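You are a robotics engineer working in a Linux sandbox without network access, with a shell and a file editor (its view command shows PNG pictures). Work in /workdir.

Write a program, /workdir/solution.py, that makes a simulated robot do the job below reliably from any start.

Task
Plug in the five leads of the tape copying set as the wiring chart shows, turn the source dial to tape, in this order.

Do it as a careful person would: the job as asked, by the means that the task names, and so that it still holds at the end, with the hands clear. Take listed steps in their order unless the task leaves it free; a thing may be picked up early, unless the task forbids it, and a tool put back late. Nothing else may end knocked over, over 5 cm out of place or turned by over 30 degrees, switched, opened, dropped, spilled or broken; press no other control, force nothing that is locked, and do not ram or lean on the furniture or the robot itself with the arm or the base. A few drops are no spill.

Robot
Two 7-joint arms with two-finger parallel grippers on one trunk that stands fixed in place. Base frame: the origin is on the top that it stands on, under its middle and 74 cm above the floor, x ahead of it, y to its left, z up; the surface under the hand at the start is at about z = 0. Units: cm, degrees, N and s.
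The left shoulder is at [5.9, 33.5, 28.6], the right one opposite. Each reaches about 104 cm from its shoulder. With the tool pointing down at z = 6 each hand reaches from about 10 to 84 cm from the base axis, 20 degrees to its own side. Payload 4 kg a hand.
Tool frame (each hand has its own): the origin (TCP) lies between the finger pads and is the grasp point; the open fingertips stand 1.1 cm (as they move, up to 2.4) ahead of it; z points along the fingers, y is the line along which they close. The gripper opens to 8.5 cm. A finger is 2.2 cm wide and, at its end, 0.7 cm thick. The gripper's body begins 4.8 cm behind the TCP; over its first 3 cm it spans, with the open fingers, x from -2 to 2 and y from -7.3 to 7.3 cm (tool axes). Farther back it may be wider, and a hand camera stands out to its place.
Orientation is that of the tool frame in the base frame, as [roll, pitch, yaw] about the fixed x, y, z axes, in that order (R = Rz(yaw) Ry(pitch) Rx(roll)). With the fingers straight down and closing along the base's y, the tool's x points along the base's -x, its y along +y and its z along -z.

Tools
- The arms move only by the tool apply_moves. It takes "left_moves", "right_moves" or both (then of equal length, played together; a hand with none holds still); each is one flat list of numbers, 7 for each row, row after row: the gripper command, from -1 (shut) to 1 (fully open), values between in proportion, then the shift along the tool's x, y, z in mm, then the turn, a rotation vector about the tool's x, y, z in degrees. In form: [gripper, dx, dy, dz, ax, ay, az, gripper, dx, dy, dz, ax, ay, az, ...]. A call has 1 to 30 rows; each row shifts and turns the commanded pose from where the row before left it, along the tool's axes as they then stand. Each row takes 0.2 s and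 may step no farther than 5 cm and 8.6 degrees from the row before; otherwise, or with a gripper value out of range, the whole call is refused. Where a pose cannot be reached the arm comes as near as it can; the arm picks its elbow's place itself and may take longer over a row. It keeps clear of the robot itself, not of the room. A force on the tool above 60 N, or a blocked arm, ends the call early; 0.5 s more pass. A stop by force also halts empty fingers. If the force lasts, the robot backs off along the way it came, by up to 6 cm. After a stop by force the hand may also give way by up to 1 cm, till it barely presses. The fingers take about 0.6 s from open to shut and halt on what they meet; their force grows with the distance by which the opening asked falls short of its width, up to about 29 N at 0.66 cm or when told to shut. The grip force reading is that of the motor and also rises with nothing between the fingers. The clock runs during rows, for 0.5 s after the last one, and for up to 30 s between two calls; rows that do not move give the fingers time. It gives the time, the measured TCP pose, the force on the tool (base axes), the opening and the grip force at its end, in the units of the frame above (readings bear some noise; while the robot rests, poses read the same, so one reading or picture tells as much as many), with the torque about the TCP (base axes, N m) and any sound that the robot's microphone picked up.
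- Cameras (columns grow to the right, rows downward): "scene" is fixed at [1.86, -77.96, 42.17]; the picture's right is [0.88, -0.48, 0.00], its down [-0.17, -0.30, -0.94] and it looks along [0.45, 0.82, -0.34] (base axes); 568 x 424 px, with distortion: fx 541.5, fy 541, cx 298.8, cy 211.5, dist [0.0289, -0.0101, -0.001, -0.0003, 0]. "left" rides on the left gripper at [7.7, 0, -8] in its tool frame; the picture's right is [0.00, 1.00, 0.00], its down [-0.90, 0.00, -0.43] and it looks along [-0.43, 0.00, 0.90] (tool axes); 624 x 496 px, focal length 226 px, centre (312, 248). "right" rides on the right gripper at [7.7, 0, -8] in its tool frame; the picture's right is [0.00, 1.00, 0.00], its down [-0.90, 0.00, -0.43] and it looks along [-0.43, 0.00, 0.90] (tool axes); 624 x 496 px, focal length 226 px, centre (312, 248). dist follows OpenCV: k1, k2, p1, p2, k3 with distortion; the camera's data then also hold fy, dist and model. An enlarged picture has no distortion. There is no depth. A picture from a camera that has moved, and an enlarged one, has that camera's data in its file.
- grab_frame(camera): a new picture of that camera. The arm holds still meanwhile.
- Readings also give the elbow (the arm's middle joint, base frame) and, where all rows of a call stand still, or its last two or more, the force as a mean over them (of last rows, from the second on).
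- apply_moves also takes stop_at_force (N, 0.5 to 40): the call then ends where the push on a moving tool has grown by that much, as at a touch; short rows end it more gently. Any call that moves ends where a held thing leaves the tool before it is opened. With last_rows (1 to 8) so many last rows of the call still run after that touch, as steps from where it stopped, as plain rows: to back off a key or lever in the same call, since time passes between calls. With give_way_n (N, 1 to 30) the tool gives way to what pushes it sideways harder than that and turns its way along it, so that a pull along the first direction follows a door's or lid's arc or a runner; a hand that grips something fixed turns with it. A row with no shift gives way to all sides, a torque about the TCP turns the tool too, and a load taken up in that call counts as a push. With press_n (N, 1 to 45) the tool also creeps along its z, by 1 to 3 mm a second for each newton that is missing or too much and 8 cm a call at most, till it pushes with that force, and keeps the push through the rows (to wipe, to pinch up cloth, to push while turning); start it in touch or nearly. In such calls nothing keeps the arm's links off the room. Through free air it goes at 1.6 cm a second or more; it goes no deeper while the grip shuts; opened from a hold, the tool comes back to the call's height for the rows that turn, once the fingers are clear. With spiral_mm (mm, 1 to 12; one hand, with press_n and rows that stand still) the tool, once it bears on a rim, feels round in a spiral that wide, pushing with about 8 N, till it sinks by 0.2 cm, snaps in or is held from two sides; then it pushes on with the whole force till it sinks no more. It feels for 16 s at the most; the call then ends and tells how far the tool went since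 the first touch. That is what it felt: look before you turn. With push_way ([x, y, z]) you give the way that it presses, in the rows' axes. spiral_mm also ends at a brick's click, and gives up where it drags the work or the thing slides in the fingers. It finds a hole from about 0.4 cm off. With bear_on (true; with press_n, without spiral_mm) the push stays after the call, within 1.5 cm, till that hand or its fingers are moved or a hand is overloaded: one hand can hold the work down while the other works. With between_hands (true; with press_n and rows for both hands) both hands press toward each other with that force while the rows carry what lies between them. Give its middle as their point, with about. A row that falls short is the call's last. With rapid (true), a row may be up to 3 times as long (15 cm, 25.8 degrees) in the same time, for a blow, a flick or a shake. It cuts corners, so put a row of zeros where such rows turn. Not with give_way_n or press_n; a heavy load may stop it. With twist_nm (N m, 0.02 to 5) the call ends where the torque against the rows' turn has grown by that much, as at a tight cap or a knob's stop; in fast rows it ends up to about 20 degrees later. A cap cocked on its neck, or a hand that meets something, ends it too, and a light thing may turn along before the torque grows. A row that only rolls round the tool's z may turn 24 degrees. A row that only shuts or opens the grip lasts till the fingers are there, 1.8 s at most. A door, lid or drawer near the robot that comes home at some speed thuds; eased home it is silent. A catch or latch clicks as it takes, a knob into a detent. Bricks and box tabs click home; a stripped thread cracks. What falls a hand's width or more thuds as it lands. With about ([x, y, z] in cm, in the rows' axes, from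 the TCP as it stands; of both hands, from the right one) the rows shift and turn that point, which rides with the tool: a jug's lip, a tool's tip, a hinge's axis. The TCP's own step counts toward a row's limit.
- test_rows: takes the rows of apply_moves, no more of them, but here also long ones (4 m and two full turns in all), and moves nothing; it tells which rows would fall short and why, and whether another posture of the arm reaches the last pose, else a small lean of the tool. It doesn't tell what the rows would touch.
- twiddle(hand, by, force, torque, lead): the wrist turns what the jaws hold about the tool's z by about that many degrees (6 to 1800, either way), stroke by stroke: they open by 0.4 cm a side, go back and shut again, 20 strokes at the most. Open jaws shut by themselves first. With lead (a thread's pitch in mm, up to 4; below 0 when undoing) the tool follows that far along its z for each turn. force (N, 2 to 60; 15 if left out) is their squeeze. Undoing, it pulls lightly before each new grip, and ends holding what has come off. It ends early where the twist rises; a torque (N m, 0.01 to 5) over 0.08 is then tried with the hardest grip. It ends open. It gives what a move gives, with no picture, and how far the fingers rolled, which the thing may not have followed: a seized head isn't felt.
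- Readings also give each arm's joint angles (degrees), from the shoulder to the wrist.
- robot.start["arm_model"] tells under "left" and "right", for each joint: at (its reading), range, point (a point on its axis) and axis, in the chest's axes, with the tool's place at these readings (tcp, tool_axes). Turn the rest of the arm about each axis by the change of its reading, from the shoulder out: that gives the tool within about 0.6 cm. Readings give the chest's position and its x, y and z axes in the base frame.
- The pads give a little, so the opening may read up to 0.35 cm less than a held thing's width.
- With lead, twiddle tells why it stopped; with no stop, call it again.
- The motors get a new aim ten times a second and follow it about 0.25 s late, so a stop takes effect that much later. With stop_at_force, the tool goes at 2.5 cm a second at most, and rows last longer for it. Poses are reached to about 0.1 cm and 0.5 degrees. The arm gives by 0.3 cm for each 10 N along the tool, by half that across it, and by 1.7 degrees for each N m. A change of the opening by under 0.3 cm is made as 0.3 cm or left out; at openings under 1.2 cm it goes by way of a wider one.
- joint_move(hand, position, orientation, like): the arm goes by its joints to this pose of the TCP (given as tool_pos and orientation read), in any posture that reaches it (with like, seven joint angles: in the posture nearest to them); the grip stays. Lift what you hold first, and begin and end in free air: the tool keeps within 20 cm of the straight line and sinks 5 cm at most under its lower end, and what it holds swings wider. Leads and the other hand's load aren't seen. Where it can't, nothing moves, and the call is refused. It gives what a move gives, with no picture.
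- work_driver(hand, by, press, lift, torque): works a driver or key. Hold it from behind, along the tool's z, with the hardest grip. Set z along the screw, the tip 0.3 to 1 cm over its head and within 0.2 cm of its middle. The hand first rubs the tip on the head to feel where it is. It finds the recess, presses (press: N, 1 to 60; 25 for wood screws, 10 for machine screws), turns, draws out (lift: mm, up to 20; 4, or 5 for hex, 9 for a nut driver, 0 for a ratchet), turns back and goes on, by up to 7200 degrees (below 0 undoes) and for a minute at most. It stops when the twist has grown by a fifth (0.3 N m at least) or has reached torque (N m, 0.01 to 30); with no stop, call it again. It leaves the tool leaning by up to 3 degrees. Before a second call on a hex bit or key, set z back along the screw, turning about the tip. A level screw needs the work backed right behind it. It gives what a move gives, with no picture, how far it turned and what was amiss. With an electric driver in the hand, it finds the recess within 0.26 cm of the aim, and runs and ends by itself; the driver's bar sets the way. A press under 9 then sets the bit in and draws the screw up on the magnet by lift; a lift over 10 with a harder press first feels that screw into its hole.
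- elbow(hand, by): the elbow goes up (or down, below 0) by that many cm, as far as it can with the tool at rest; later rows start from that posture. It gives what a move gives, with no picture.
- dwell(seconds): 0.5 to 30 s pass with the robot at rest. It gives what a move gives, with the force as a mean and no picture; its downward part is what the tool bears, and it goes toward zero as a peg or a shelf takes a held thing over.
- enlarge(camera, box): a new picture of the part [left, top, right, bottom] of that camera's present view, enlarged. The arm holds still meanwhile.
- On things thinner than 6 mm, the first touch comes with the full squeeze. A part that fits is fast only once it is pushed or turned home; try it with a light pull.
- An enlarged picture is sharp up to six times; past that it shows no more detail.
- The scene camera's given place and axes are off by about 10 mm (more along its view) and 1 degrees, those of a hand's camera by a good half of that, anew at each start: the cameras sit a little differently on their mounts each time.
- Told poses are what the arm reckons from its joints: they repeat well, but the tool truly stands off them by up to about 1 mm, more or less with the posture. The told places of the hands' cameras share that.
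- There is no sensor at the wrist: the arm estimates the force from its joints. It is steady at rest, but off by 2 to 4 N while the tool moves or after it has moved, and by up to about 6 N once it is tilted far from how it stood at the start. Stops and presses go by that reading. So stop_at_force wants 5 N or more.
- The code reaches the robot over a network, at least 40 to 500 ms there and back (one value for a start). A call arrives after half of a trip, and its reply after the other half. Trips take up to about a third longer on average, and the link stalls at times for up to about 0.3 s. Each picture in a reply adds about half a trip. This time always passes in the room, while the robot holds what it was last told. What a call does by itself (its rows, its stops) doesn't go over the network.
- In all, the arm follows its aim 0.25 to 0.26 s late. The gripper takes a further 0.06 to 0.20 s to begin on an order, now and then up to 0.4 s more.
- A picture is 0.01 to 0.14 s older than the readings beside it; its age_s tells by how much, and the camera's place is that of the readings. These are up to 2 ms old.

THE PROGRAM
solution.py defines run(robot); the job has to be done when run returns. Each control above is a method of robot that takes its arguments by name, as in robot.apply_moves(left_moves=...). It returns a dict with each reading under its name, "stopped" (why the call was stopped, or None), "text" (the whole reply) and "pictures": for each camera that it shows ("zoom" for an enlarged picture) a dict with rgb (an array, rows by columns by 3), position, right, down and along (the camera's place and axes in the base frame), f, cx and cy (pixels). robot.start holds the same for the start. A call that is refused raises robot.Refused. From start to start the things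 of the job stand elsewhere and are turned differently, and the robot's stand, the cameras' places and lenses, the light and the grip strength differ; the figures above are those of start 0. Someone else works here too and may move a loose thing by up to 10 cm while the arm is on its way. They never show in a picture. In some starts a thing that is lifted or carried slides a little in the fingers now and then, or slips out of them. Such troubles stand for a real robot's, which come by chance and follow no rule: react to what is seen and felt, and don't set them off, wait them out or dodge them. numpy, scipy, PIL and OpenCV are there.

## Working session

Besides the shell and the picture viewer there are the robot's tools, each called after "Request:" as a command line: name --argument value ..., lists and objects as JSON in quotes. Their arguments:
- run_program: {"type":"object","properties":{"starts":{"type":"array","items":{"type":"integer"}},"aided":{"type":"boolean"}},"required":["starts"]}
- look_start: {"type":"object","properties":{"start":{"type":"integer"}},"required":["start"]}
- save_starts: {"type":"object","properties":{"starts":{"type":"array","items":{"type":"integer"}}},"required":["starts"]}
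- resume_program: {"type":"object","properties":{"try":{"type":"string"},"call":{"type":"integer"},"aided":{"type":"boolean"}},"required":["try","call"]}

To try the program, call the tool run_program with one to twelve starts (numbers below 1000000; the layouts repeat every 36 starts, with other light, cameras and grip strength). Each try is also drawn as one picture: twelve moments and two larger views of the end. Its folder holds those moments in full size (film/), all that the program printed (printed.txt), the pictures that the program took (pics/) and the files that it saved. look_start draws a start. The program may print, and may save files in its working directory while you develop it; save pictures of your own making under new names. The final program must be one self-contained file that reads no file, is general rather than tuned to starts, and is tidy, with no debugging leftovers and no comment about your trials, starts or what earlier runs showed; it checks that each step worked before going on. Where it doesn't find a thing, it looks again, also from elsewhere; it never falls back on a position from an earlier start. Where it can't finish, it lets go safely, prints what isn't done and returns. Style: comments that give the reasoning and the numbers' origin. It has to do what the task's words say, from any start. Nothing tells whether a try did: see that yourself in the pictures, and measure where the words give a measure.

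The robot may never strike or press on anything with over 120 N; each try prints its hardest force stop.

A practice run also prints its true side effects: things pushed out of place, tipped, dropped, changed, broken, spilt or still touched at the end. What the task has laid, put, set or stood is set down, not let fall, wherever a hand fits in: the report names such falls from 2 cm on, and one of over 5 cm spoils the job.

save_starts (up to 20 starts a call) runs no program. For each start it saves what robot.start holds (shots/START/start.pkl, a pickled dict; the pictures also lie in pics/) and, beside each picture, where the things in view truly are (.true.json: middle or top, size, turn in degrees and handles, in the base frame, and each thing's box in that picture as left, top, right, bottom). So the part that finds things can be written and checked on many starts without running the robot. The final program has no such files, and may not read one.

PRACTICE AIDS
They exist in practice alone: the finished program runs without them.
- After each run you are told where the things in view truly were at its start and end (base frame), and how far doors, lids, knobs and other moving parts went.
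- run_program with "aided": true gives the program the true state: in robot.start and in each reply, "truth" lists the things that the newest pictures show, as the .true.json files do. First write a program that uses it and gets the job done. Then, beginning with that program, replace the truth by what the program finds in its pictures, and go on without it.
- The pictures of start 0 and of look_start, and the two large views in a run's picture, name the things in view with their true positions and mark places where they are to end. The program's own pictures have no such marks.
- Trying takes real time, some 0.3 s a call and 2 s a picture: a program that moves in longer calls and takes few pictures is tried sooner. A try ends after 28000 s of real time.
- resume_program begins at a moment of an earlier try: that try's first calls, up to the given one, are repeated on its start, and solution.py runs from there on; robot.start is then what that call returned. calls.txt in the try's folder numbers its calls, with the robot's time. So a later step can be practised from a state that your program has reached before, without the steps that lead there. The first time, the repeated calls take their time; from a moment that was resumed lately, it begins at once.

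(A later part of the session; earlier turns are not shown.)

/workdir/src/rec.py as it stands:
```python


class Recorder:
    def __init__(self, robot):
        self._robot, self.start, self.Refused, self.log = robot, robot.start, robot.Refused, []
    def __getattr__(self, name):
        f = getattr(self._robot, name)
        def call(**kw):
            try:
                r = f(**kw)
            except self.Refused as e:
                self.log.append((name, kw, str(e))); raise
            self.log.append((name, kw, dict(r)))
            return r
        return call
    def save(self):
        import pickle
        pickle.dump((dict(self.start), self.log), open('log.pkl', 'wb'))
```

```bash
cd /workdir && ls && wc -l src/* && cat mk.sh && cat runs/024_start8/notes.txt | head -120
```

```text
__pycache__
brief.sh
dev.py
devs.pkl
ed.py
exp2.py
explib.py
forces.py
held.py
mk.sh
mkres.py
mont.py
mounts.pkl
pics
runs
shots
solution.py
src
start0
t1.py
t10.py
t11.py
t12.py
t13.py
t14.py
t15.py
t16.py
t17.py
t18.py
t19.py
t2.py
t20.py
t21.py
t22.py
t3.py
t4.py
t5.py
t6.py
t7.py
t8.py
t9.py
v
vis.py
   76 src/a_base.py
  203 src/b_arm.py
   50 src/c_calib.py
  162 src/d_devices.py
  181 src/e_leads.py
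   87 src/f_grip.py
  653 src/g_job.py
   18 src/rec.py
   22 src/x_collect.py
   36 src/x_dev.py
   17 src/x_hang.py
   27 src/x_probe.py
   27 src/x_push.py
   18 src/x_reach.py
 1577 total
#!/bin/sh
cd /workdir && cat src/[a-m]_*.py src/rec.py src/${1:-x_dev}.py > solution.py && python3 -m py_compile solution.py
4 PLAN right green ('audio converter', 'SPKR') 9 cost 0.4
12 socket audio converter SPKR [ 47.09 -14.64   3.67] yaw 0.1 pattern 0.1 like 0.81 share 1.00
18 stereo [ 40.18 -49.32   0.94] dip 18.9 apart 43 [0.96, 0.96]
18 plug [ 41.33 -49.77   0.65] yaw -21 dip 19
23 picked gap 1.19 high 0.03 grip 30.6
25 held -0.48 -0.28 gap 1.19 pitch 6.8
28 pushed short 1.56 [-0.9, -0.2, 1.7] False
29 TROUBLE next_plug the green plug missed the socket SPKR
40 ASIDE green right Grip(tilt=0, drop=0.5, behind=1.55, turn=0) cost 0.2 upper [51, 51] 0
46 stereo [ 40.08 -14.83   0.88] dip 18.1 apart 39 [0.96, 0.96]
46 plug [ 41.3  -14.62   0.63] yaw 10 dip 18
51 picked gap 1.19 high 0.09 grip 29.5
61 PLAN right green ('audio converter', 'SPKR') 6 cost 2.0
69 socket audio converter SPKR [ 47.17 -14.67   3.61] yaw 0.2 pattern 0.1 like 0.80 share 1.00
75 stereo [ 40.29 -49.41   0.8 ] dip 14.6 apart 43 [0.96, 0.96]
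75 plug [ 41.44 -49.91   0.58] yaw -23 dip 15
80 picked gap 1.16 high -0.00 grip 29.9
82 held -0.39 -0.24 gap 1.16 pitch 5.8
85 pushed short 1.48 [-0.6, -0.1, 0.3] False
86 TROUBLE next_plug the green plug missed the socket SPKR
97 ASIDE green right Grip(tilt=0, drop=0.5, behind=1.55, turn=0) cost 0.2 upper [51, 51] 0
103 stereo [ 39.96 -14.9    0.88] dip 18.1 apart 39 [0.96, 0.96]
103 plug [ 41.18 -14.69   0.64] yaw 10 dip 18
108 picked gap 1.19 high -0.08 grip 29.3
118 PLAN right green ('audio converter', 'SPKR') 3 cost 3.7
126 socket audio converter SPKR [ 47.14 -14.67   3.64] yaw 0.1 pattern 0.2 like 0.81 share 1.00
133 stereo [ 40.33 -49.47   0.87] dip 14.6 apart 43 [0.96, 0.96]
133 plug [ 41.47 -50.     0.58] yaw -25 dip 15
138 picked gap 1.16 high -0.02 grip 29.8
140 held -0.44 -0.31 gap 1.16 pitch 5.6
143 pushed short 1.53 [-0.7, -0.1, 1.0] False
144 TROUBLE next_plug the green plug missed the socket SPKR
156 ASIDE green right Grip(tilt=0, drop=0.5, behind=1.55, turn=0) cost 0.2 upper [50, 50] 0
162 stereo [ 40.01 -14.89   0.88] dip 18.9 apart 39 [0.96, 0.96]
162 plug [ 41.22 -14.68   0.65] yaw 10 dip 19
167 picked gap 1.19 high -0.00 grip 29.9
177 PLAN right green ('audio converter', 'SPKR') 12 cost 5.2
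186 socket audio converter SPKR [ 47.2  -14.67   3.61] yaw 0.1 pattern 0.1 like 0.81 share 1.00
192 stereo [ 40.3  -49.4    0.79] dip 14.7 apart 42 [0.96, 0.96]
192 plug [ 41.45 -49.9    0.58] yaw -23 dip 15
197 picked gap 1.19 high -0.04 grip 29.6
199 held -0.47 -0.33 gap 1.19 pitch 4.2
202 pushed short 1.52 [-0.6, -2.1, 2.0] False
203 TROUBLE next_plug the green plug missed the socket SPKR
210 PLAN left green ('audio converter', 'SPKR') 9 cost 0.4
226 TROUBLE next_plug the audio converter was not found
234 RELAY green right Grip(tilt=0, drop=0.5, behind=1.55, turn=0) [ 41.26 -14.71   0.6 ] yaw 4 to [ 42.31 -30.33   0.6 ] 0.0 cost 1.5 of 19
240 stereo [ 39.94 -14.85   0.94] dip 17.9 apart 43 [0.96, 0.96]
240 plug [ 41.16 -14.64   0.63] yaw 10 dip 18
245 picked gap 1.19 high 0.06 grip 29.7
253 PLAN right green ('audio converter', 'SPKR') 9 cost 0.6
262 socket audio converter SPKR [ 47.21 -14.68   3.62] yaw -0.0 pattern 0.1 like 0.78 share 1.00
268 stereo [ 41.2  -30.47   0.84] dip 13.9 apart 42 [0.97, 0.96]
268 plug [ 42.45 -30.61   0.58] yaw -6 dip 14
273 picked gap 1.16 high 0.14 grip 30.1
275 held -0.36 -0.25 gap 1.16 pitch 3.7
278 pushed short 0.70 [-1.6, 0.5, 0.8] False
279    step [0.   0.02 0.  ] [-6.3, 0.8, 3.9]  
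280    step [0.01 0.02 0.02] [-11.1, 0.6, 4.5]  
281    step [0.03 0.02 0.03] [-15.5, 0.5, 4.1]  
282    step [0.05 0.02 0.05] [-20.1, 1.5, 4.5]  
283    step [0.05 0.03 0.08] [-24.8, -0.3, 4.2]  
284    step [0.08 0.03 0.09] [-27.9, 0.5, 3.1]  
285    step [0.2  0.02 0.04] [-27.9, 0.4, 0.1]  
286    step [0.56 0.02 0.05] [-24.4, 1.3, -0.1] True 
287 DONE ('audio converter', 'SPKR') [1.1, 1.4, -0.9] [-0.13  0.1   0.05]
293 RELAY green right Grip(tilt=-10, drop=np.float64(0.3089870045663766), behind=1.55, turn=0) [ 32.42 -44.36   0.6 ] yaw -62 to [ 40.19 -35.49   0.6 ] -23.823609065577863 cost 2.0 of 38
299 stereo [ 31.79 -43.29   0.58] dip -1.9 apart 42 [0.94, 0.97]
299 plug [ 32.4  -44.44   0.6 ] yaw -62 dip -0
304 picked gap 1.19 high 0.02 grip 29.2
312 PLAN right green ('small speaker', 'IN') 6 cost 0.8
320 socket small speaker IN [ 47.22 -34.34   3.54] yaw -0.9 pattern 0.0 like 0.85 share 1.00
326 stereo [ 38.85 -35.04   0.51] dip 0.0 apart 42 [0.96, 0.97]
326 plug [ 40.02 -35.6    0.6 ] yaw -26 dip 0
331 picked gap 1.19 high -0.01 grip 29.7
333 held -0.37 -0.27 gap 1.16 pitch 3.8
336 pushed short 0.68 [-1.9, 0.8, 0.6] False
337    step [-0.01  0.01 -0.01] [-6.2, -1.2, 2.1]  
338    step [0.   0.   0.01] [-9.5, -0.3, 1.7]  
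339    step [ 0.05 -0.11  0.03] [-14.6, -0.3, 3.4]  
340    step [ 0.07 -0.09  0.05] [-17.9, -0.4, 3.7]  
341    step [ 0.51 -0.07  0.06] [-16.4, -0.7, 0.7] True 
342 DONE ('small speaker', 'IN') [1.2, -1.0, -1.2] [-0.21 -0.08  0.04]
347 in socket ('small speaker', 'IN') [0.03 0.12] yaw -0.7 like 0.98
350 in socket ('disk drive', 'DATA') [0.03 0.03] yaw 0.0 like 0.98
353 in socket ('audio converter', 'SPKR') [0.03 0.  ] yaw 0.0 like 0.99
356 in socket ('audio converter', 'DATA') [ 0.03 -0.  ] yaw 1.5 like 0.97
359 in socket ('audio converter', 'IN R') [ 0.03 -0.03] yaw 0.0 like 0.99
362 in socket ('audio converter', 'IN L') [ 0.03 -0.05] yaw 0.8 like 0.71
365 in socket ('cassette player', 'PLAY R') [0.03 0.03] yaw 0.0 like 0.99
371 in socket ('cassette player', 'PLAY L') [0.03 0.  ] yaw 0.0 like 0.77
374 in socket ('cassette player', '9V IN') [0.03 0.  ] yaw 0.0 like 0.98
377 in socket ('battery pack', '9V OUT') [-0.   -0.07] yaw -0.0 like 0.99
385 socket audio converter MIC [47.16 -6.8   3.76] yaw 0.0 pattern -0.0 like 0.88 share 1.00
388 dial [0.18 0.09] 0.27 1.35 60.1
393 dial gap 1.19 left [0.6, -1.8, 1.6]
394 turned [-179.9, -0.2, 119.2] [0.16, -0.12, 0.61] [-0.6, -3.2, -1.9] click, click None
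399 dial [ 0.12 -0.12] 0.27 1.35 -60.5
```

```bash
cd /workdir && cat src/g_job.py
```

```text
# ---------------------------------------------------------------- the job

CARRY = 5.0  # height of a carried plug's axis: over the plugged cords, and low in case it slips
STAGE = 9.0  # this far before a device, the camera sees a held plug against the wood
SNAG = 9.0  # a pull on a carried plug that would begin to drag a device
PRESSES = 5  # how often a started plug is pushed again
HANGING = 44.0  # held by one plug at this height, a lead hangs clear of the table
LOOP = 21.0  # how far the loop of a plugged lead reaches out from the devices
TABLE = 64.0  # the table's ends are 69 from the middle of the row


@dataclass(eq=False)
class Plan:
    arm: Arm
    plug: Plug
    grip: Grip
    cost: float
    end: tuple = None


class Job:
    def __init__(self, robot):
        readings = dict(robot.start)
        self.arms = [Arm(robot, name, readings) for name in ("left", "right")]
        self.arm = None
        self.devices = copying_set()
        self.settled = []  # the long devices, once they stand against the batten
        self.found_yaw = {}
        self.failed = []  # plans that came to nothing
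        self.presses = collections.Counter()
        self.lifts = collections.Counter()
        self.spots = []  # where plugs have been laid afresh
        self.lies_at = {}  # for each lead, the y at which it was last seen or laid
        self.tries = 0  # how often the present step has failed; a repeated look is taken from elsewhere
        self.dial_set = False

    @property
    def placed(self):
        return [device for device in self.devices.values() if device.front is not None]

    @property
    def middle(self):
        """The middle of the row's front, on the table."""
        return (self.devices["cassette player"].front * 0.27 + self.devices["audio converter"].front * 0.73) * (1, 1, 0)

    def state(self, end):
        """True where the plug is home, False where it is only started, None where the socket is empty."""
        return self.devices[end[0]].plugged.get(end[1])

    def take_over(self, arm):
        """One arm works at a time; the other stands out of its way."""
        if arm is not self.arm:
            if self.arm:
                self.arm.park()
            self.arm = None
            arm.jump(*HOME)
            self.arm = arm

    def arm_for(self, y):
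        """The arm at work, unless that place lies well over on the other's side."""
        return self.arm if self.arm and self.arm.side * y > -10 else self.arms[int(y < 0)]

    def persist(self, step, *arguments):
        """Do a step, with up to six tries."""
        for self.tries in range(6):
            try:
                result = step(*arguments)
                self.tries = 0
                return result
            except Trouble as trouble:
                note('TROUBLE', step.__name__, trouble)
                self.let_go()
                last = trouble
        self.tries = 0
        raise last

    def let_go(self):
        """Lay down what the hand holds, open it and go up."""
        arm = self.arm
        if arm is None:
            return
        if arm.opening == 0 and arm.read("finger_gap") > 0.2:
            arm.push(-UP, max(0.1, arm.place[2] - TIP - 0.15), 7)
        if arm.opening < 1:
            arm.set_opening(arm.read("finger_gap") + PLAY)
        if arm.place[2] < ABOVE - 6:
            arm.shift(6 * UP)

    # ------------------------------------------------------------ looking

    def calibrate(self):
        """Look at the devices' print from many sides and work out how the camera sits. Returns the views."""
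        arm, side = self.arm, self.arm.side
        views = []
        for x, y, z, yaw, tilt, roll in ((45, 0, 24, 0, -10, 0), (42, -4, 24, 75, 0, 0), (35, -16, 18, 35, 30, 0),
                                         (34, -14, 24, 0, 20, 0), (36, -4, 18, 0, 20, -25), (36, -4, 17, 0, 45, 0),
                                         (36, 10, 19, -30, 25, 0), (34, 8, 24, 0, 20, 0)):
            arm.move(([x, side * y - 5, z + self.tries], tool_axes(side * yaw, tilt, side * roll)))
            views.append(arm.look())
        mount = fit_mount(views)
        if mount is None:
            raise Trouble(f"the {arm.name} camera could not be calibrated")
        arm.mount = mount
        return [View(view.picture, mount) for view in views[3::2]]

    def view_from(self, target, yaws, distance):
        """Bring the camera to look at a point from 40 degrees above or steeper, along the first of the yaws that it can."""
        arm = self.arm
        if arm.opening < FULL_GAP:
            arm.set_opening(FULL_GAP)
        yaws = np.asarray(yaws) + (0, 12, -12)[self.tries % 3]
        for steep, farther, yaw, tilt in itertools.product(np.radians((40, 55)), (0, 4, 8), yaws, (20, 10, 0, 30, -10)):
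            axes = tool_axes(yaw, tilt)
            eye = target + (distance + farther) * (np.sin(steep) * UP - np.cos(steep) * heading(yaw))
            pose = eye - axes @ CAMERA_AT, axes
            if arm.ease(pose) > 2 and clearance(pose, FULL_GAP, self.placed) > 2.0:
                if np.linalg.norm(arm.place - pose[0]) < 14 and arm.can(pose) and all(
                        clearance(((arm.place + pose[0]) / 2, tool), FULL_GAP, self.placed) > 1.5 for tool in (arm.axes, axes)):
                    return arm.move(pose)
                with contextlib.suppress(Unreachable):
                    return arm.travel(pose)
        raise Trouble(f"the {arm.name} camera cannot get a view of {np.round(target)}")

    def view_above(self, target, yaw):
        """Bring the camera as nearly straight above a point as the arm's reach allows."""
        arm = self.arm
        poses = []
        for tilt, height in itertools.product((0, 10, 20), (ABOVE + 3 * (self.tries % 2), ABOVE - 3)):
            axes = tool_axes(yaw, tilt)
            poses.append(arm.reachable((target - axes @ CAMERA_AT) * (1, 1, 0) + height * UP, axes))
        for pose in sorted(poses, key=lambda pose: np.linalg.norm((arm.camera_pose(*pose)[0] - target)[:2]) // 2):
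            if clearance(pose, arm.opening, self.placed) > 2.0:
                with contextlib.suppress(Unreachable):
                    return arm.travel(pose)
        raise Unreachable(f"the {arm.name} camera cannot get above {np.round(target)}")

    def find(self, device, guess):
        """Find a device within a hand's width of a guess."""
        views, way = [], np.sign(guess[1])
        for yaws in ((0, 15 * way), (30 * way, -20 * way)):
            self.view_from(guess, yaws, 30)
            views.append(self.arm.look(guess, 2 if self.tries < 2 else 1.3))
        spread = np.array([-1, 1]) * (9 + 2 * self.tries)
        likeness, front, yaw = find_device(views, device, guess[0] + spread, guess[1] + spread)
        if likeness < 0.4:
            raise Trouble(f"the {device.name} was not found")
        device.front, device.yaw = front, yaw

    def find_beside(self, device, neighbour, way):
        """Find a device that stands next to a known one, on its left (way 1) or its right (-1)."""
        self.find(device, neighbour.front + way * ((device.size[0] + neighbour.size[0]) / 2 + 4) * heading(90))

    def measure(self, device, label, distance=18):
        """Bring a device's pose up to date, exactly at one of its sockets."""
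        arm, spread = self.arm, np.array([-3.0, 3.0])
        for lost in (False, True):
            if lost:
                self.find(device, device.front)
            self.view_from(device.socket(label), device.yaw + np.array([0, 10, -10]) * arm.side, distance)
            likeness, front, yaw = find_device([arm.look(device.front, 1.6 if len(device.sockets) > 1 else 3)], device,
                                               device.front[0] + spread, device.front[1] + spread)
            if likeness > 0.33:
                break
        else:
            raise Trouble(f"the {device.name} was not found")
        device.front, device.yaw = front, yaw
        views = [arm.look(device.socket(label), 5)]
        self.view_from(device.socket(label), device.yaw + np.array([35, -35, 20, -20]) * arm.side, distance)
        views.append(arm.look(device.socket(label), 5))
        centre, yaw, share = fit_socket(views, label, device.socket(label), device.yaw)
        note('socket', device.name, label, centre, 'yaw %.1f pattern %.1f like %.2f share %.2f' % (yaw, device.yaw, likeness, share))
        if share < 0.6:
            raise Trouble(f"the socket {label} of the {device.name} could not be made out")
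        device.yaw = yaw
        device.front = device.front + (centre - device.socket(label)) * (1, 1, 0)

    def table_map(self, views, x_range, y_range, cell, height=0.6):
        hidden = [device.corners() for device in self.placed]
        box = np.array(list(itertools.product((-BODY - RELIEF, 0), (-1.5, 1.5), (-0.8, 0.8))))
        for device in self.placed:
            hidden += [device.socket(label) + box @ turned([0, 0, device.yaw]).T for label in device.plugged]
        return TableMap(views, x_range, y_range, cell, hidden, height)

    def survey(self, y):
        """A map of the table before the devices, for half a metre to either side of y."""
        self.take_over(self.arm_for(y))
        arm, x = self.arm, self.middle[0]
        arm.travel((np.array([x - 12 - 3 * (self.tries % 2), np.clip(y, -40, 40), 38.0]), tool_axes(0, -10)))
        y_range = np.clip([y - 50, y + 50], self.middle[1] - TABLE, self.middle[1] + TABLE)
        return self.table_map([arm.look([x - 18, y + aside, 0], 2) for aside in (-22, 22)], (8, x + 14), y_range, 0.1)

    def loose_plugs(self, lead):
        """The lead's plugs that lie on the table, the left one first, and a map that shows them."""
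        count = sum(self.state(end) is None for end in lead.ends)
        best = [], None
        for y in (self.lies_at.get(lead.colour, self.middle[1]), self.middle[1] + 30, self.middle[1] - 30):
            table = self.survey(y)
            best = max(best, (table.plugs(lead)[:count], table), key=lambda found: len(found[0]))
            if len(best[0]) == count:
                break
        plugs, table = best
        if not plugs:
            raise Trouble(f"no loose plug of the {lead.colour} lead is to be seen")
        for other in LEADS:
            seen = table.plugs(other, 0.6) if other.colour not in self.lies_at else []
            if seen:
                self.lies_at[other.colour] = np.mean([plug.front[1] for plug in seen])
        self.lies_at[lead.colour] = np.mean([plug.front[1] for plug in plugs])
        return sorted(plugs, key=lambda plug: -plug.at(-BODY - RELIEF)[1]), table

    def look_closely(self, plug, yaw):
        """The plug as it lies now, seen from above and 10 cm to either side with the tool at this yaw."""
        lead, middle, sightings = plug.lead, plug.at(-BODY / 2), []
        for left in (10, -10, 0):
            with contextlib.suppress(Unreachable):
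                self.view_above(plug.at(-BODY / 2, left) - 3 * heading(yaw), yaw)
                view = self.arm.look(middle, 4)
                table = self.table_map([view], middle[0] + np.array([-9, 9]), middle[1] + np.array([-9, 9]), 0.05, lead.height / 2)
                slope = abs((view.eye - middle) @ heading(plug.yaw + 90)) / view.eye[2]
                width = lead.width * np.hypot(1, slope) if lead.round else lead.width + lead.height * slope
                sightings += [(view.eye, seen) for seen in table.plugs(dataclasses.replace(lead, width=width))
                              if np.linalg.norm(seen.front - plug.front) < 1.8 and abs(wrapped(seen.yaw - plug.yaw)) < 30][:1]
            if len(sightings) == 2:
                if abs((sightings[0][0] - sightings[1][0]) @ heading(plug.yaw + 90)) > 7:
                    return triangulate(lead, sightings)
                break
        if not sightings:
            raise Trouble(f"the {lead.colour} plug is no longer where it was")
        return dataclasses.replace(sightings[-1][1], lead=lead)

    def plug_in_socket(self, lead, end):
        """The plug that sticks in a socket, seen from above; None where there is none."""
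        device = self.devices[end[0]]
        socket, ahead = device.socket(end[1]), heading(device.yaw)
        self.take_over(self.arm_for(socket[1]))
        self.view_above(socket - 3 * ahead, device.yaw)
        table = TableMap([self.arm.look(socket - 2 * ahead, 5)], socket[0] + np.array([-9, 4]), socket[1] + np.array([-6, 6]),
                         0.05, [other.corners(SOCKET_Z) for other in self.placed], SOCKET_Z)
        plug = table.fit_plug(lead, socket - BODY / 2 * ahead, device.yaw, 2.4, 12)
        note('in socket', end, ((socket - plug.front) @ turned([0, 0, device.yaw]))[:2], 'yaw %.1f like %.2f' % (plug.yaw - device.yaw, plug.likeness))
        return dataclasses.replace(plug, front=np.array([*plug.front[:2], SOCKET_Z])) if plug.likeness > 0.3 else None

    # ------------------------------------------------------------ planning

    def takes(self, plug, table, tilts, behinds=(GRIP,), turns=(0,)):
        """The ways in which an arm could take a plug where it lies. Those that have failed there before cost more."""
        failed = [plan for plan in self.failed if np.linalg.norm(plan.plug.front - plug.front) < 1]
        for arm, tilt, behind, turn in itertools.product(self.arms, tilts, behinds, turns):
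            grip = Grip.from_table(plug, tilt, behind, turn)
            pose = grip.pose(plug.front, plug.yaw)
            if arm.ease(pose) > 0.5 and clearance(pose, plug.lead.width + PLAY, self.placed) > 0.5:
                cost = 2 / arm.ease(pose) + 0.1 * (arm is not self.arm) + 0.3 * bool(turn) + abs(behind - GRIP) \
                    + 3 * table.crowding(plug, behind) \
                    + sum(1 + (plan.arm is arm) + (plan.grip == grip) + (plan.grip.behind == behind) for plan in failed) / 2
                yield Plan(arm, plug, grip, cost)

    def can_put(self, plan, front, yaw):
        """Whether the plan's arm can bring its plug to that pose without passing the end of joint 7's travel."""
        take, put = plan.grip.pose(plan.plug.front, plan.plug.yaw), plan.grip.pose(front, yaw)
        return plan.arm.ease(put) > 0.5 and abs(plan.arm.stretch(*take)[2] - plan.arm.stretch(*put)[2]) < 180 \
            and clearance(put, plan.plug.lead.width + PLAY, self.placed) > 0.3

    def insertions(self, plug, table, end):
        """The plans by which a plug could go from where it lies into that socket."""
        device = self.devices[end[0]]
        socket, ahead = device.socket(end[1]), heading(device.yaw)
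        for plan in self.takes(plug, table, (0, 3, 6, 9, 12, 15, 18)):
            ease = plan.arm.ease(*(plan.grip.pose(socket + way * ahead, device.yaw) for way in (-2.5, 0.5)))
            if ease > 0.5 and self.can_put(plan, socket, device.yaw):
                yield dataclasses.replace(plan, end=end, cost=plan.cost + 2 / ease + abs(plan.grip.tilt - 9) / 20)

    # ------------------------------------------------------------ handling things
< truncated lines 275-398 >
...e {lead.colour} lead slipped out of the fingers")
        self.let_go()
        self.lies_at[lead.colour] = spot[1]
        self.failed.remove(plan)

    def free_spots(self, plugs, table, goal):
        """Poses in which one of the plugs could be laid on free table, with their costs, those near the goal first."""
        lead = plugs[0].lead
        anchor = next((self.devices[name].socket(label) for name, label in lead.ends if self.state((name, label)) is not None), None)
        taken = np.max([share for colour, share in table.share.items() if colour != lead.colour], axis=0) + ~table.open
        spots = []
        for back, left in itertools.product((5, 7, 10, 14, 18), np.arange(-55, 56, 2.5)):
            spot = Plug(lead, self.middle + (-back, left, lead.height / 2), 0.0)
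            if anchor is not None:
                # The further it lies from the plugged end, the more the cord turns a plug outward.
                aside = spot.front[1] - anchor[1]
                spot.yaw = np.sign(aside) * np.clip((abs(aside) - 14) * 3.5, 0, 80)
                if np.linalg.norm(spot.front - anchor) > 32:
                    continue
            cost = np.linalg.norm(spot.front - goal) + 300 * np.mean(table.value(taken, spot.at(*patch((-6, 2.5), (-2.2, 2.2), 0.15).T)) > 0.5) \
                + 50 * self.in_the_way(spot) + sum(20 for front in (*self.spots, *(plug.front for plug in plugs))
                                                   if np.linalg.norm(spot.front - front) < 4)
            spots.append((cost / 10, spot))
        return sorted(spots, key=lambda spot: spot[0])

    def relay(self, plugs, table, goal, plans_for):
        """Lay one of the plugs down afresh near the goal, so that there are plans for it even if it then turns a little."""
        lead = plugs[0].lead
        takes = [plan for plug in plugs for plan in self.takes(plug, table, (0, 10, -10, 20, -20), (GRIP, 0.6, 2.4), (0, 180))]
        takes.sort(key=lambda plan: plan.cost + abs(plan.grip.tilt) / 20)
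        choices = []
        for cost, spot in self.free_spots(plugs, table, goal):
            if choices and cost > min(choice[0] for choice in choices):
                break
            plan = next((plan for plan in takes if self.can_put(plan, spot.front, spot.yaw)), None)
            if plan:
                cost += plan.cost + abs(plan.grip.tilt) / 20 + np.mean([
                    min((then.cost for then in plans_for(dataclasses.replace(spot, yaw=spot.yaw + turn))), default=8) for turn in (-15, 15)])
                choices.append((cost, plan, spot))
        if not choices:
            raise Trouble(f"no hand can get at the {lead.colour} lead")
        cost, plan, spot = min(choices, key=lambda choice: choice[0])
        note('RELAY', lead.colour, plan.arm.name, plan.grip, plan.plug.front, 'yaw %.0f to' % plan.plug.yaw, spot.front, spot.yaw, 'cost %.1f of %d' % (cost, len(choices)))

        def route(plug, grip):
            # The last stretch goes the way that the plug points, so that the cord does not turn it when it is let go.
            return [*self.carry_way(plug, grip, spot.at(-4) + CARRY * UP, spot.yaw), grip.pose(spot.front + 1.5 * UP, spot.yaw)]

        plug, grip = self.pick_up(plan, route)
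        plan.arm.move(*route(plug, grip), step=2.0, stop_at_force=SNAG)
        self.let_go()
        self.spots.append(spot.front)
        self.lies_at[lead.colour] = spot.front[1]
        self.failed.remove(plan)

    def release(self, ahead):
        """Let go of a plug in a socket and rise clear of it."""
        self.arm.set_opening(2.6)
        self.arm.shift(4 * UP - 0.5 * ahead)

    def connect(self, plan):
        """Take a plug from the table and push it into its socket."""
        self.take_over(plan.arm)
        arm, lead = plan.arm, plan.plug.lead
        device, label = self.devices[plan.end[0]], plan.end[1]
        self.settle(device, label)
        socket, ahead = device.socket(label), heading(device.yaw)
        before, over = socket - (lead.pin + 0.7) * ahead, (CARRY - SOCKET_Z) * UP
        stage = socket - STAGE * ahead + over
        plug, grip = self.pick_up(plan, lambda plug, grip: [*self.carry_way(plug, grip, stage, device.yaw), *(
            grip.pose(front, device.yaw) for front in (before, socket + 0.5 * ahead))])
        arm.move(*self.carry_way(plug, grip, stage, device.yaw), step=2.0, stop_at_force=SNAG)
        self.check_grip(lead)
        view = arm.look(arm.place + arm.axes[:, 2] * 2, 5)
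        front, rear = grip.seen_shifts(view, arm.tool_seen(view), lead)
        pitch = grip.pitch(front, rear)
        note('held %.2f %.2f gap %.2f pitch %.1f' % (front, rear, arm.read("finger_gap"), pitch))
        if abs(pitch) < 13 and abs(front + rear) < 1.0:
            # The tool leans to make the plug level, as far as the arm's reach and the device's top allow.
            grips = [grip.corrected(front - 0.5 * np.radians(pitch), pitch * share) for share in (1, 0.7, 0.4, 0)]
            grip = next((grip for grip in grips if arm.ease(grip.pose(before, device.yaw), grip.pose(socket, device.yaw)) > 0.3
                         and clearance(grip.pose(socket, device.yaw), lead.width, [device]) > 0.15), grips[-1])
        elif self.tries < 2:
            raise Trouble(f"the {lead.colour} plug sits askew in the fingers")
        arm.move(grip.pose(before + over, device.yaw), grip.pose(before, device.yaw), step=1.0, stop_at_force=SNAG)
        arm.move(grip.pose(before + 0.2 * ahead, device.yaw))
        self.check_grip(lead)
        arm.snapped = False
        arm.push(ahead, lead.pin + 2.0, 15)
        seat = grip.pose(socket, device.yaw)[0]
        short = (seat - arm.place) @ ahead
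        note('pushed short %.2f' % short, arm.read('contact_force'), arm.snapped)
        # A pin that stands on the device's front comes away freely; one that has entered holds on.
        if not arm.snapped and short > lead.pin - 0.2 and not arm.push(-ahead, 5.0, 6)["stopped"]:
            raise Trouble(f"the {lead.colour} plug missed the socket {label}")
        arm.drive(ahead, short + 1.2)
        self.check_grip(lead)
        note('DONE' if arm.snapped else 'STARTED', plan.end, arm.read('contact_force'), (arm.place - seat) @ turned([0, 0, device.yaw]))
        device.plugged[label] = arm.snapped
        self.failed.remove(plan)
        self.release(ahead)

    def press_home(self, lead, end):
        """Push a started plug home from behind its body, where the pads cannot slide off it or hold it askew."""
        device, label = self.devices[end[0]], end[1]
        plug = self.plug_in_socket(lead, end)
        if plug is None:
            del device.plugged[label]
            return
        aside = (plug.front - device.socket(label)) @ heading(device.yaw + 90)
        if abs(aside) > 0.5:  # the device has swung round
            device.front, device.yaw = device.front + aside * heading(device.yaw + 90), plug.yaw
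        ahead = heading(device.yaw)
        # The more the tool leans, the harder the wrist can push.
        tilts = [tilt for tilt in (45, 35, 25, 10, 0) if tilt <= (10, 35, 45)[min(self.presses[end], 2)]]
        for tilt, arm in itertools.product(tilts, sorted(self.arms, key=lambda arm: arm is not self.arm)):
            place, axes = Grip.behind_body(tilt).pose(plug.front, device.yaw)
            if arm.ease((place, axes), (place + 2 * ahead, axes)) > 1:
                break
        self.presses[end] += 1
        self.take_over(arm)
        arm.set_opening(2.6)
        arm.travel((place + 3 * UP, axes), (place, axes), (place + 2 * ahead, axes))
        arm.move((place, axes), step=1.0, stop_at_force=10)
        arm.set_opening(0.0)
        arm.snapped = False
        note('regrip tilt', tilt, arm.name, arm.read('finger_gap'))
        if arm.read("finger_gap") < 0.15:  # what was seen lies on the table below the socket
            del device.plugged[label]
        else:
            arm.drive(ahead, 2.0)
            note('DONE' if arm.snapped else 'STARTED', end, arm.read('contact_force'))
            device.plugged[label] = arm.snapped
        self.release(ahead)

    def dial_pointer(self, axis, yaw):
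        self.view_above(axis - 3 * heading(yaw), yaw)
        return read_dial(self.arm.look(axis, 6), axis)

    def turn_dial(self):
        """Take the dial by its bar and turn it to TAPE, which is its end stop."""
        converter = self.devices["audio converter"]
        self.take_over(self.arm_for(converter.front[1]))
        self.measure(converter, "MIC")
        axis = converter.front + DIAL_BACK * heading(converter.yaw) + (DIAL_TOP - SOCKET_Z) * UP
        goal, yaw = converter.yaw + TAPE, self.dial_pointer(axis, converter.yaw)
        if abs(wrapped(yaw - goal)) > 6:
            place = axis + (TIP - 1.2) * UP
            turn = [(place, tool_axes(angle)) for angle in np.linspace(yaw, goal - 2, 4)]
            self.take_over(max(self.arms, key=lambda arm: min(arm.ease(*turn), 4) + (arm is self.arm) * (-1) ** self.tries))
            arm = self.arm
            arm.set_opening(2.6)
            arm.travel((place + 3 * UP, turn[0][1]), *turn)
            arm.move(turn[0], step=1.0, stop_at_force=10)
            arm.set_opening(0.0)
            note('dial gap', arm.read('finger_gap'), arm.name, arm.read('contact_force'))
            reply = arm.play(arm.rows(turn[1:], turn=4.5), twist_nm=0.8)
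            note('turned', arm.read('orientation'), arm.read('moment'), arm.read('contact_force'), reply.get('heard'), reply['stopped'])
            arm.set_opening(2.6)
            arm.shift(5 * UP)
            off = abs(wrapped(self.dial_pointer(axis, converter.yaw) - goal))
            if off > 6:
                raise Trouble(f"the dial stands {off:.0f} degrees off TAPE")
        self.dial_set = True

    # ------------------------------------------------------------ the steps in their order

    def find_converter(self):
        converter = self.devices["audio converter"]
        self.take_over(self.arms[0])
        likeness, front, yaw = find_device(self.calibrate(), converter, (30.0, 56.0), (-40.0, 30.0))
        if likeness < 0.25:
            raise Trouble("the audio converter was not found")
        note('converter', front, yaw, likeness)
        converter.front, converter.yaw = front, yaw

    def set_up(self):
        """Calibrate the cameras, find the devices and settle them, each half of the row with its own arm."""
        battery, player, converter, drive, speaker = self.devices.values()
        for arm in self.arms:
            self.persist(arm.park)
        self.persist(self.find_converter)
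        self.persist(self.find_beside, player, converter, 1)
        self.persist(self.find_beside, battery, player, 1)
        self.persist(self.settle, player, "REC R")
        self.persist(self.settle, battery, "9V OUT")
        self.persist(self.take_over, self.arms[1])
        self.persist(self.calibrate)
        self.persist(self.find_beside, drive, converter, -1)
        self.persist(self.find_beside, speaker, drive, -1)
        for device, label in ((converter, "MIC"), (speaker, "IN"), (drive, "DATA")):
            self.persist(self.settle, device, label)

    def in_the_way(self, plug):
        """Whether a plug of a wholly loose lead lies where the loop of an earlier lead hangs or will hang.

        From there it could only be taken by threading its cord through that loop, which would drag the devices."""
        spans = [sorted(self.devices[name].socket(label)[1] for name, label in earlier.ends) for earlier in LEADS[:LEADS.index(plug.lead)]]
        return all(self.state(end) is None for end in plug.lead.ends) and plug.front[0] > self.middle[0] - LOOP \
            and any(right - 5 < plug.front[1] < left + 5 for right, left in spans)

    def next_plug(self, lead):
        """Do the next thing that gets the lead's plugs nearer to being home."""
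        for end in lead.ends:
            if self.state(end) is False and self.presses[end] < PRESSES:
                return self.press_home(lead, end)
        plugs, table = self.loose_plugs(lead)
        for other in reversed(LEADS[LEADS.index(lead):]):
            seen = table.plugs(other, 0.55)
            if self.lifts[other.colour] < 3 and any(map(self.in_the_way, seen)):
                self.lies_at[other.colour] = np.mean([plug.front[1] for plug in seen])
                self.lay_aside(other)
                self.lifts[other.colour] += 1
                return
        ends = [end for end in lead.ends if self.state(end) is None]
        middle = np.mean([self.devices[name].socket(label) for name, label in ends], axis=0)
        # The plug on the side to which the lead must go leads the way, so that the cord is not crossed.
        leftward = middle[1] > self.lies_at[lead.colour]
        plans = [dataclasses.replace(plan, cost=plan.cost + 1.5 * (len(plugs) > 1 and leftward == bool(index)) + 4 * (index != place))
                 for (index, plug), (place, end) in itertools.product(enumerate(plugs), enumerate(ends))
                 for plan in self.insertions(plug, table, end)]
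        if self.tries == 3 and len(ends) == 2 and lead.round:  # a flat plug might land on its back
            return self.lay_aside(lead)
        if not plans or self.tries in (2, 4):
            return self.relay(plugs, table, middle - (10, 0, SOCKET_Z),
                              lambda plug: (plan for end in ends for plan in self.insertions(plug, table, end)))
        plan = min(plans, key=lambda plan: plan.cost)
        note('PLAN', plan.arm.name, lead.colour, plan.end, plan.grip.tilt, 'cost %.1f' % plan.cost)
        self.connect(plan)

    def wanting(self, end):
        """Whether there is still something to try for this socket."""
        return self.state(end) is None or (not self.state(end) and self.presses[end] < PRESSES)

    def inspect(self, lead, end):
        """See that a plug has not been drawn out again by the later work."""
        device, label = self.devices[end[0]], end[1]
        plug = self.plug_in_socket(lead, end)
        if plug is None:
            del device.plugged[label]
        elif (device.socket(label) - plug.front) @ heading(device.yaw) > 0.3:
            device.plugged[label] = False

    def work(self):
        self.set_up()
        for _ in range(3):
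            for lead in LEADS:
                with contextlib.suppress(Trouble):  # the other leads are still worth doing, and this one gets another round
                    for _ in range(12):
                        if any(map(self.wanting, lead.ends)):
                            self.persist(self.next_plug, lead)
            for lead, end in sorted(SOCKETS, key=lambda pair: self.devices[pair[1][0]].socket(pair[1][1])[1]):
                if self.state(end):
                    self.persist(self.inspect, lead, end)
            if not any(self.wanting(end) for _, end in SOCKETS):
                return self.persist(self.turn_dial)
```

```bash
cd /workdir && sed -n 272,402p src/g_job.py
```

```text
                yield dataclasses.replace(plan, end=end, cost=plan.cost + 2 / ease + abs(plan.grip.tilt - 9) / 20)

    # ------------------------------------------------------------ handling things

    def nudge(self, device, left, slant=0.0, distance=5.0):
        """Push on a device's front with the shut fingers, so far left of its middle. Returns how far it went."""
        arm, ahead, way = self.arm, heading(device.yaw), heading(device.yaw + slant)
        touch, axes = Grip(10, 0.5, FINGER).pose(device.front + left * heading(device.yaw + 90), device.yaw)
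        run_up = 1.0 / (way @ ahead)
        place = touch - run_up * way
        arm.travel((place + 4 * UP, axes), (place, axes), (place + 3 * way, axes))
        if arm.opening > 0:
            arm.set_opening(0.0)
        arm.move((place, axes), step=1.0, stop_at_force=10)
        arm.push(way, run_up + distance, 24)  # the devices slide at 9 to 22 N
        gone = (arm.place - touch) @ way
        note('nudged', device.name, 'at %.1f slant %.0f gone %.1f' % (left, slant, gone))
        arm.play(arm.rows([(arm.place - 1.2 * ahead, axes), (arm.place - 1.2 * ahead + 4 * UP, axes)]))
        return gone

    def stand_off(self, device):
        """How far a device stands before the line of the settled ones, and by how many degrees it is turned from it."""
        line = max(self.settled, key=lambda other: other.front[0])
        # No device is turned by more than 26 degrees from how it was found.
        goal = np.clip(line.yaw, *(self.found_yaw.setdefault(device, device.yaw) + np.array([-26, 26])))
        return (line.front - device.front) @ heading(line.yaw), device.yaw - goal

    def settle(self, device, label):
        """Slide a device squarely against the batten behind it, which then holds it against the push of a plug.

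        A device that touches the batten with one corner only would swing round under that push and jam the plug."""
        width = device.size[0]
        for rounds in range(6):
            self.measure(device, label, 18 if device in self.settled else 24)
            if rounds and width > 10 and device not in self.settled:
                self.settled.append(device)
            gap, skew = self.stand_off(device) if self.settled else (np.inf, device.yaw)
            side = np.copysign(1, skew)  # the side that is further from the batten
            if device.plugged or rounds == 5 or (gap < 0.6 and abs(skew) < 2):
                return
            if width > 10:
                # 5.9 cm from the middle is between two sockets, and there a push leaves the other end about where it is.
                gone = [self.nudge(device, 5.9 * side * way) for way in (1, -1, 1)]
                device.front = device.front + np.mean(gone[1:]) * heading(device.yaw)
                continue
            if gap > 0.4 + width / 2 * np.sin(np.radians(abs(skew))):
                device.front = device.front + self.nudge(device, 0.0) * heading(device.yaw)
            if abs(skew) >= 2:
                # Pushed near a front corner, the box turns about a point 6 cm back on its other side; the finger follows.
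                turn, lever = np.clip(skew, -12, 12), width - 1.3
                slant = side * np.degrees(np.arctan2(6, lever)) - turn / 2
                gone = self.nudge(device, side * (width / 2 - 1.3), slant, np.hypot(6, lever) * np.radians(abs(turn)) + 0.5)
                device.front = device.front + 0.8 * gone * heading(device.yaw + slant)
                device.yaw -= turn

    def pick_up(self, plan, route):
        """Look at a plan's plug from near by and shut the fingers on it. Returns the plug and the grip as it came out.

        route gives, for a plug and a grip, the poses that are to follow; nothing is taken unless they are in reach."""
        self.take_over(plan.arm)
        arm = plan.arm
        self.failed.append(plan)  # until it has worked
        plug = self.look_closely(plan.plug, plan.plug.yaw + plan.grip.turn)
        note('plug', plug.front, 'yaw %.0f dip %.0f' % (plug.yaw, plug.dip))
        grip = Grip.from_table(plug, plan.grip.tilt, plan.grip.behind, plan.grip.turn)
        place, axes = grip.pose(plug.front, plug.yaw, plug.dip)
        arm.set_opening(plug.lead.width + PLAY)
        arm.travel((place + 2.5 * UP, axes), (place, axes), *route(plug, grip))
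        arm.play(arm.rows([(place, axes)], step=0.5), stop_at_force=10)
        high = arm.place[2] - place[2]
        # Only a plug that is to go into a socket must be held just so; any other may come with a cord.
        if high > (0.2 if plan.end else 0.45):
            raise Trouble(f"the fingers met something {high:.1f} cm above the table")
        arm.set_opening(0.0)
        gap = arm.read("finger_gap")
        note('picked gap %.2f high %.2f grip %.1f' % (gap, high, arm.read('grasp_force')))
        if abs(gap - plug.lead.width) > (0.22 if plan.end else 0.55):
            arm.set_opening(max(gap, plug.lead.width) + PLAY)
            raise Trouble(f"the fingers shut on {gap:.1f} cm, which is not a {plug.lead.colour} plug")
        return plug, dataclasses.replace(grip, drop=grip.drop - (high + arm.place[2] - place[2]) / 2)

    def carry_way(self, plug, grip, front, yaw):
        """Poses that lift a lying plug and take it there, with the tool as upright as the reach allows."""
        start = plug.front * (1, 1, 0) + CARRY * UP
        turn, upright = wrapped(yaw - plug.yaw), grip.tilt * np.cos(np.radians(grip.turn))
        poses = [grip.pose(start, plug.yaw, plug.dip)]
        for share in np.linspace(0, 1, 5)[1:]:
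            choices = [grip.pose(start + share * (front - start), plug.yaw + share * turn, upright + lean)
                       for lean in sorted(range(-28, 29, 4), key=abs)]
            poses.append(max(choices, key=lambda pose: min(self.arm.ease(pose), 1.5)))
        return poses

    def check_grip(self, lead):
        if abs(self.arm.read("finger_gap") - lead.width) > 0.22:
            raise Trouble(f"the {lead.colour} plug slipped out of the fingers")

    def lay_aside(self, lead):
        """Lift a whole lead by one plug, which draws it out from among the others, and lay it down at its berth."""
        plugs, table = self.loose_plugs(lead)
        side = np.sign(lead.berth)
        yaw = 20 * side  # the way that this side's wrist likes it
        spot, ahead = self.middle + (-7, lead.berth, lead.height / 2), heading(yaw)

        def plans_for(plug):
            return (plan for plan in self.takes(plug, table, (0, 10, -10, 20), (GRIP, 0.6, 2.4), (0, 180))
                    if plan.arm.side == side and self.can_put(plan, spot, yaw))

        # A cord that lies on this one before its bend, 25 cm from the plug, would be lifted with it.
        plans = [dataclasses.replace(plan, cost=plan.cost + abs(plan.grip.tilt) / 20 + max(0, 32 - table.uppermost(plug)) / 10)
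                 for plug in plugs for plan in plans_for(plug)]
        if not plans:
            return self.relay(plugs, table, spot - (0, 25 * side, 0), plans_for)
        plan = min(plans, key=lambda plan: plan.cost)
        note('ASIDE', lead.colour, plan.arm.name, plan.grip, 'cost %.1f' % plan.cost, 'upper', [round(table.uppermost(plug)) for plug in plugs], plugs.index(plan.plug))
        across = heading(yaw + 90) * (4 if plan.plug is plugs[0] else -4)

        def route(plug, grip):
            # The cord keeps the bend of its U. The far plug lands first; then the hand goes back and forth to lay the U.
            laying = (3 * ahead - across + HANGING * UP, 3 * ahead - across + (HANGING - 6) * UP,
                      -12 * ahead - across / 2 + 21 * UP, -11 * ahead + across + 12 * UP, across + 2 * UP)
            points = [(plug.front + CARRY * UP, plug.yaw), (plug.at(-6) + HANGING * UP, plug.yaw), *((spot + point, yaw) for point in laying)]
            return [plan.arm.reachable(*grip.pose(*point)) for point in points]

        plug, grip = self.pick_up(plan, route)
        plan.arm.move(*route(plug, grip), step=2.0, stop_at_force=SNAG)
        if plan.arm.read("finger_gap") < 0.2:
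            raise Trouble(f"the {lead.colour} lead slipped out of the fingers")
        self.let_go()
        self.lies_at[lead.colour] = spot[1]
        self.failed.remove(plan)
```

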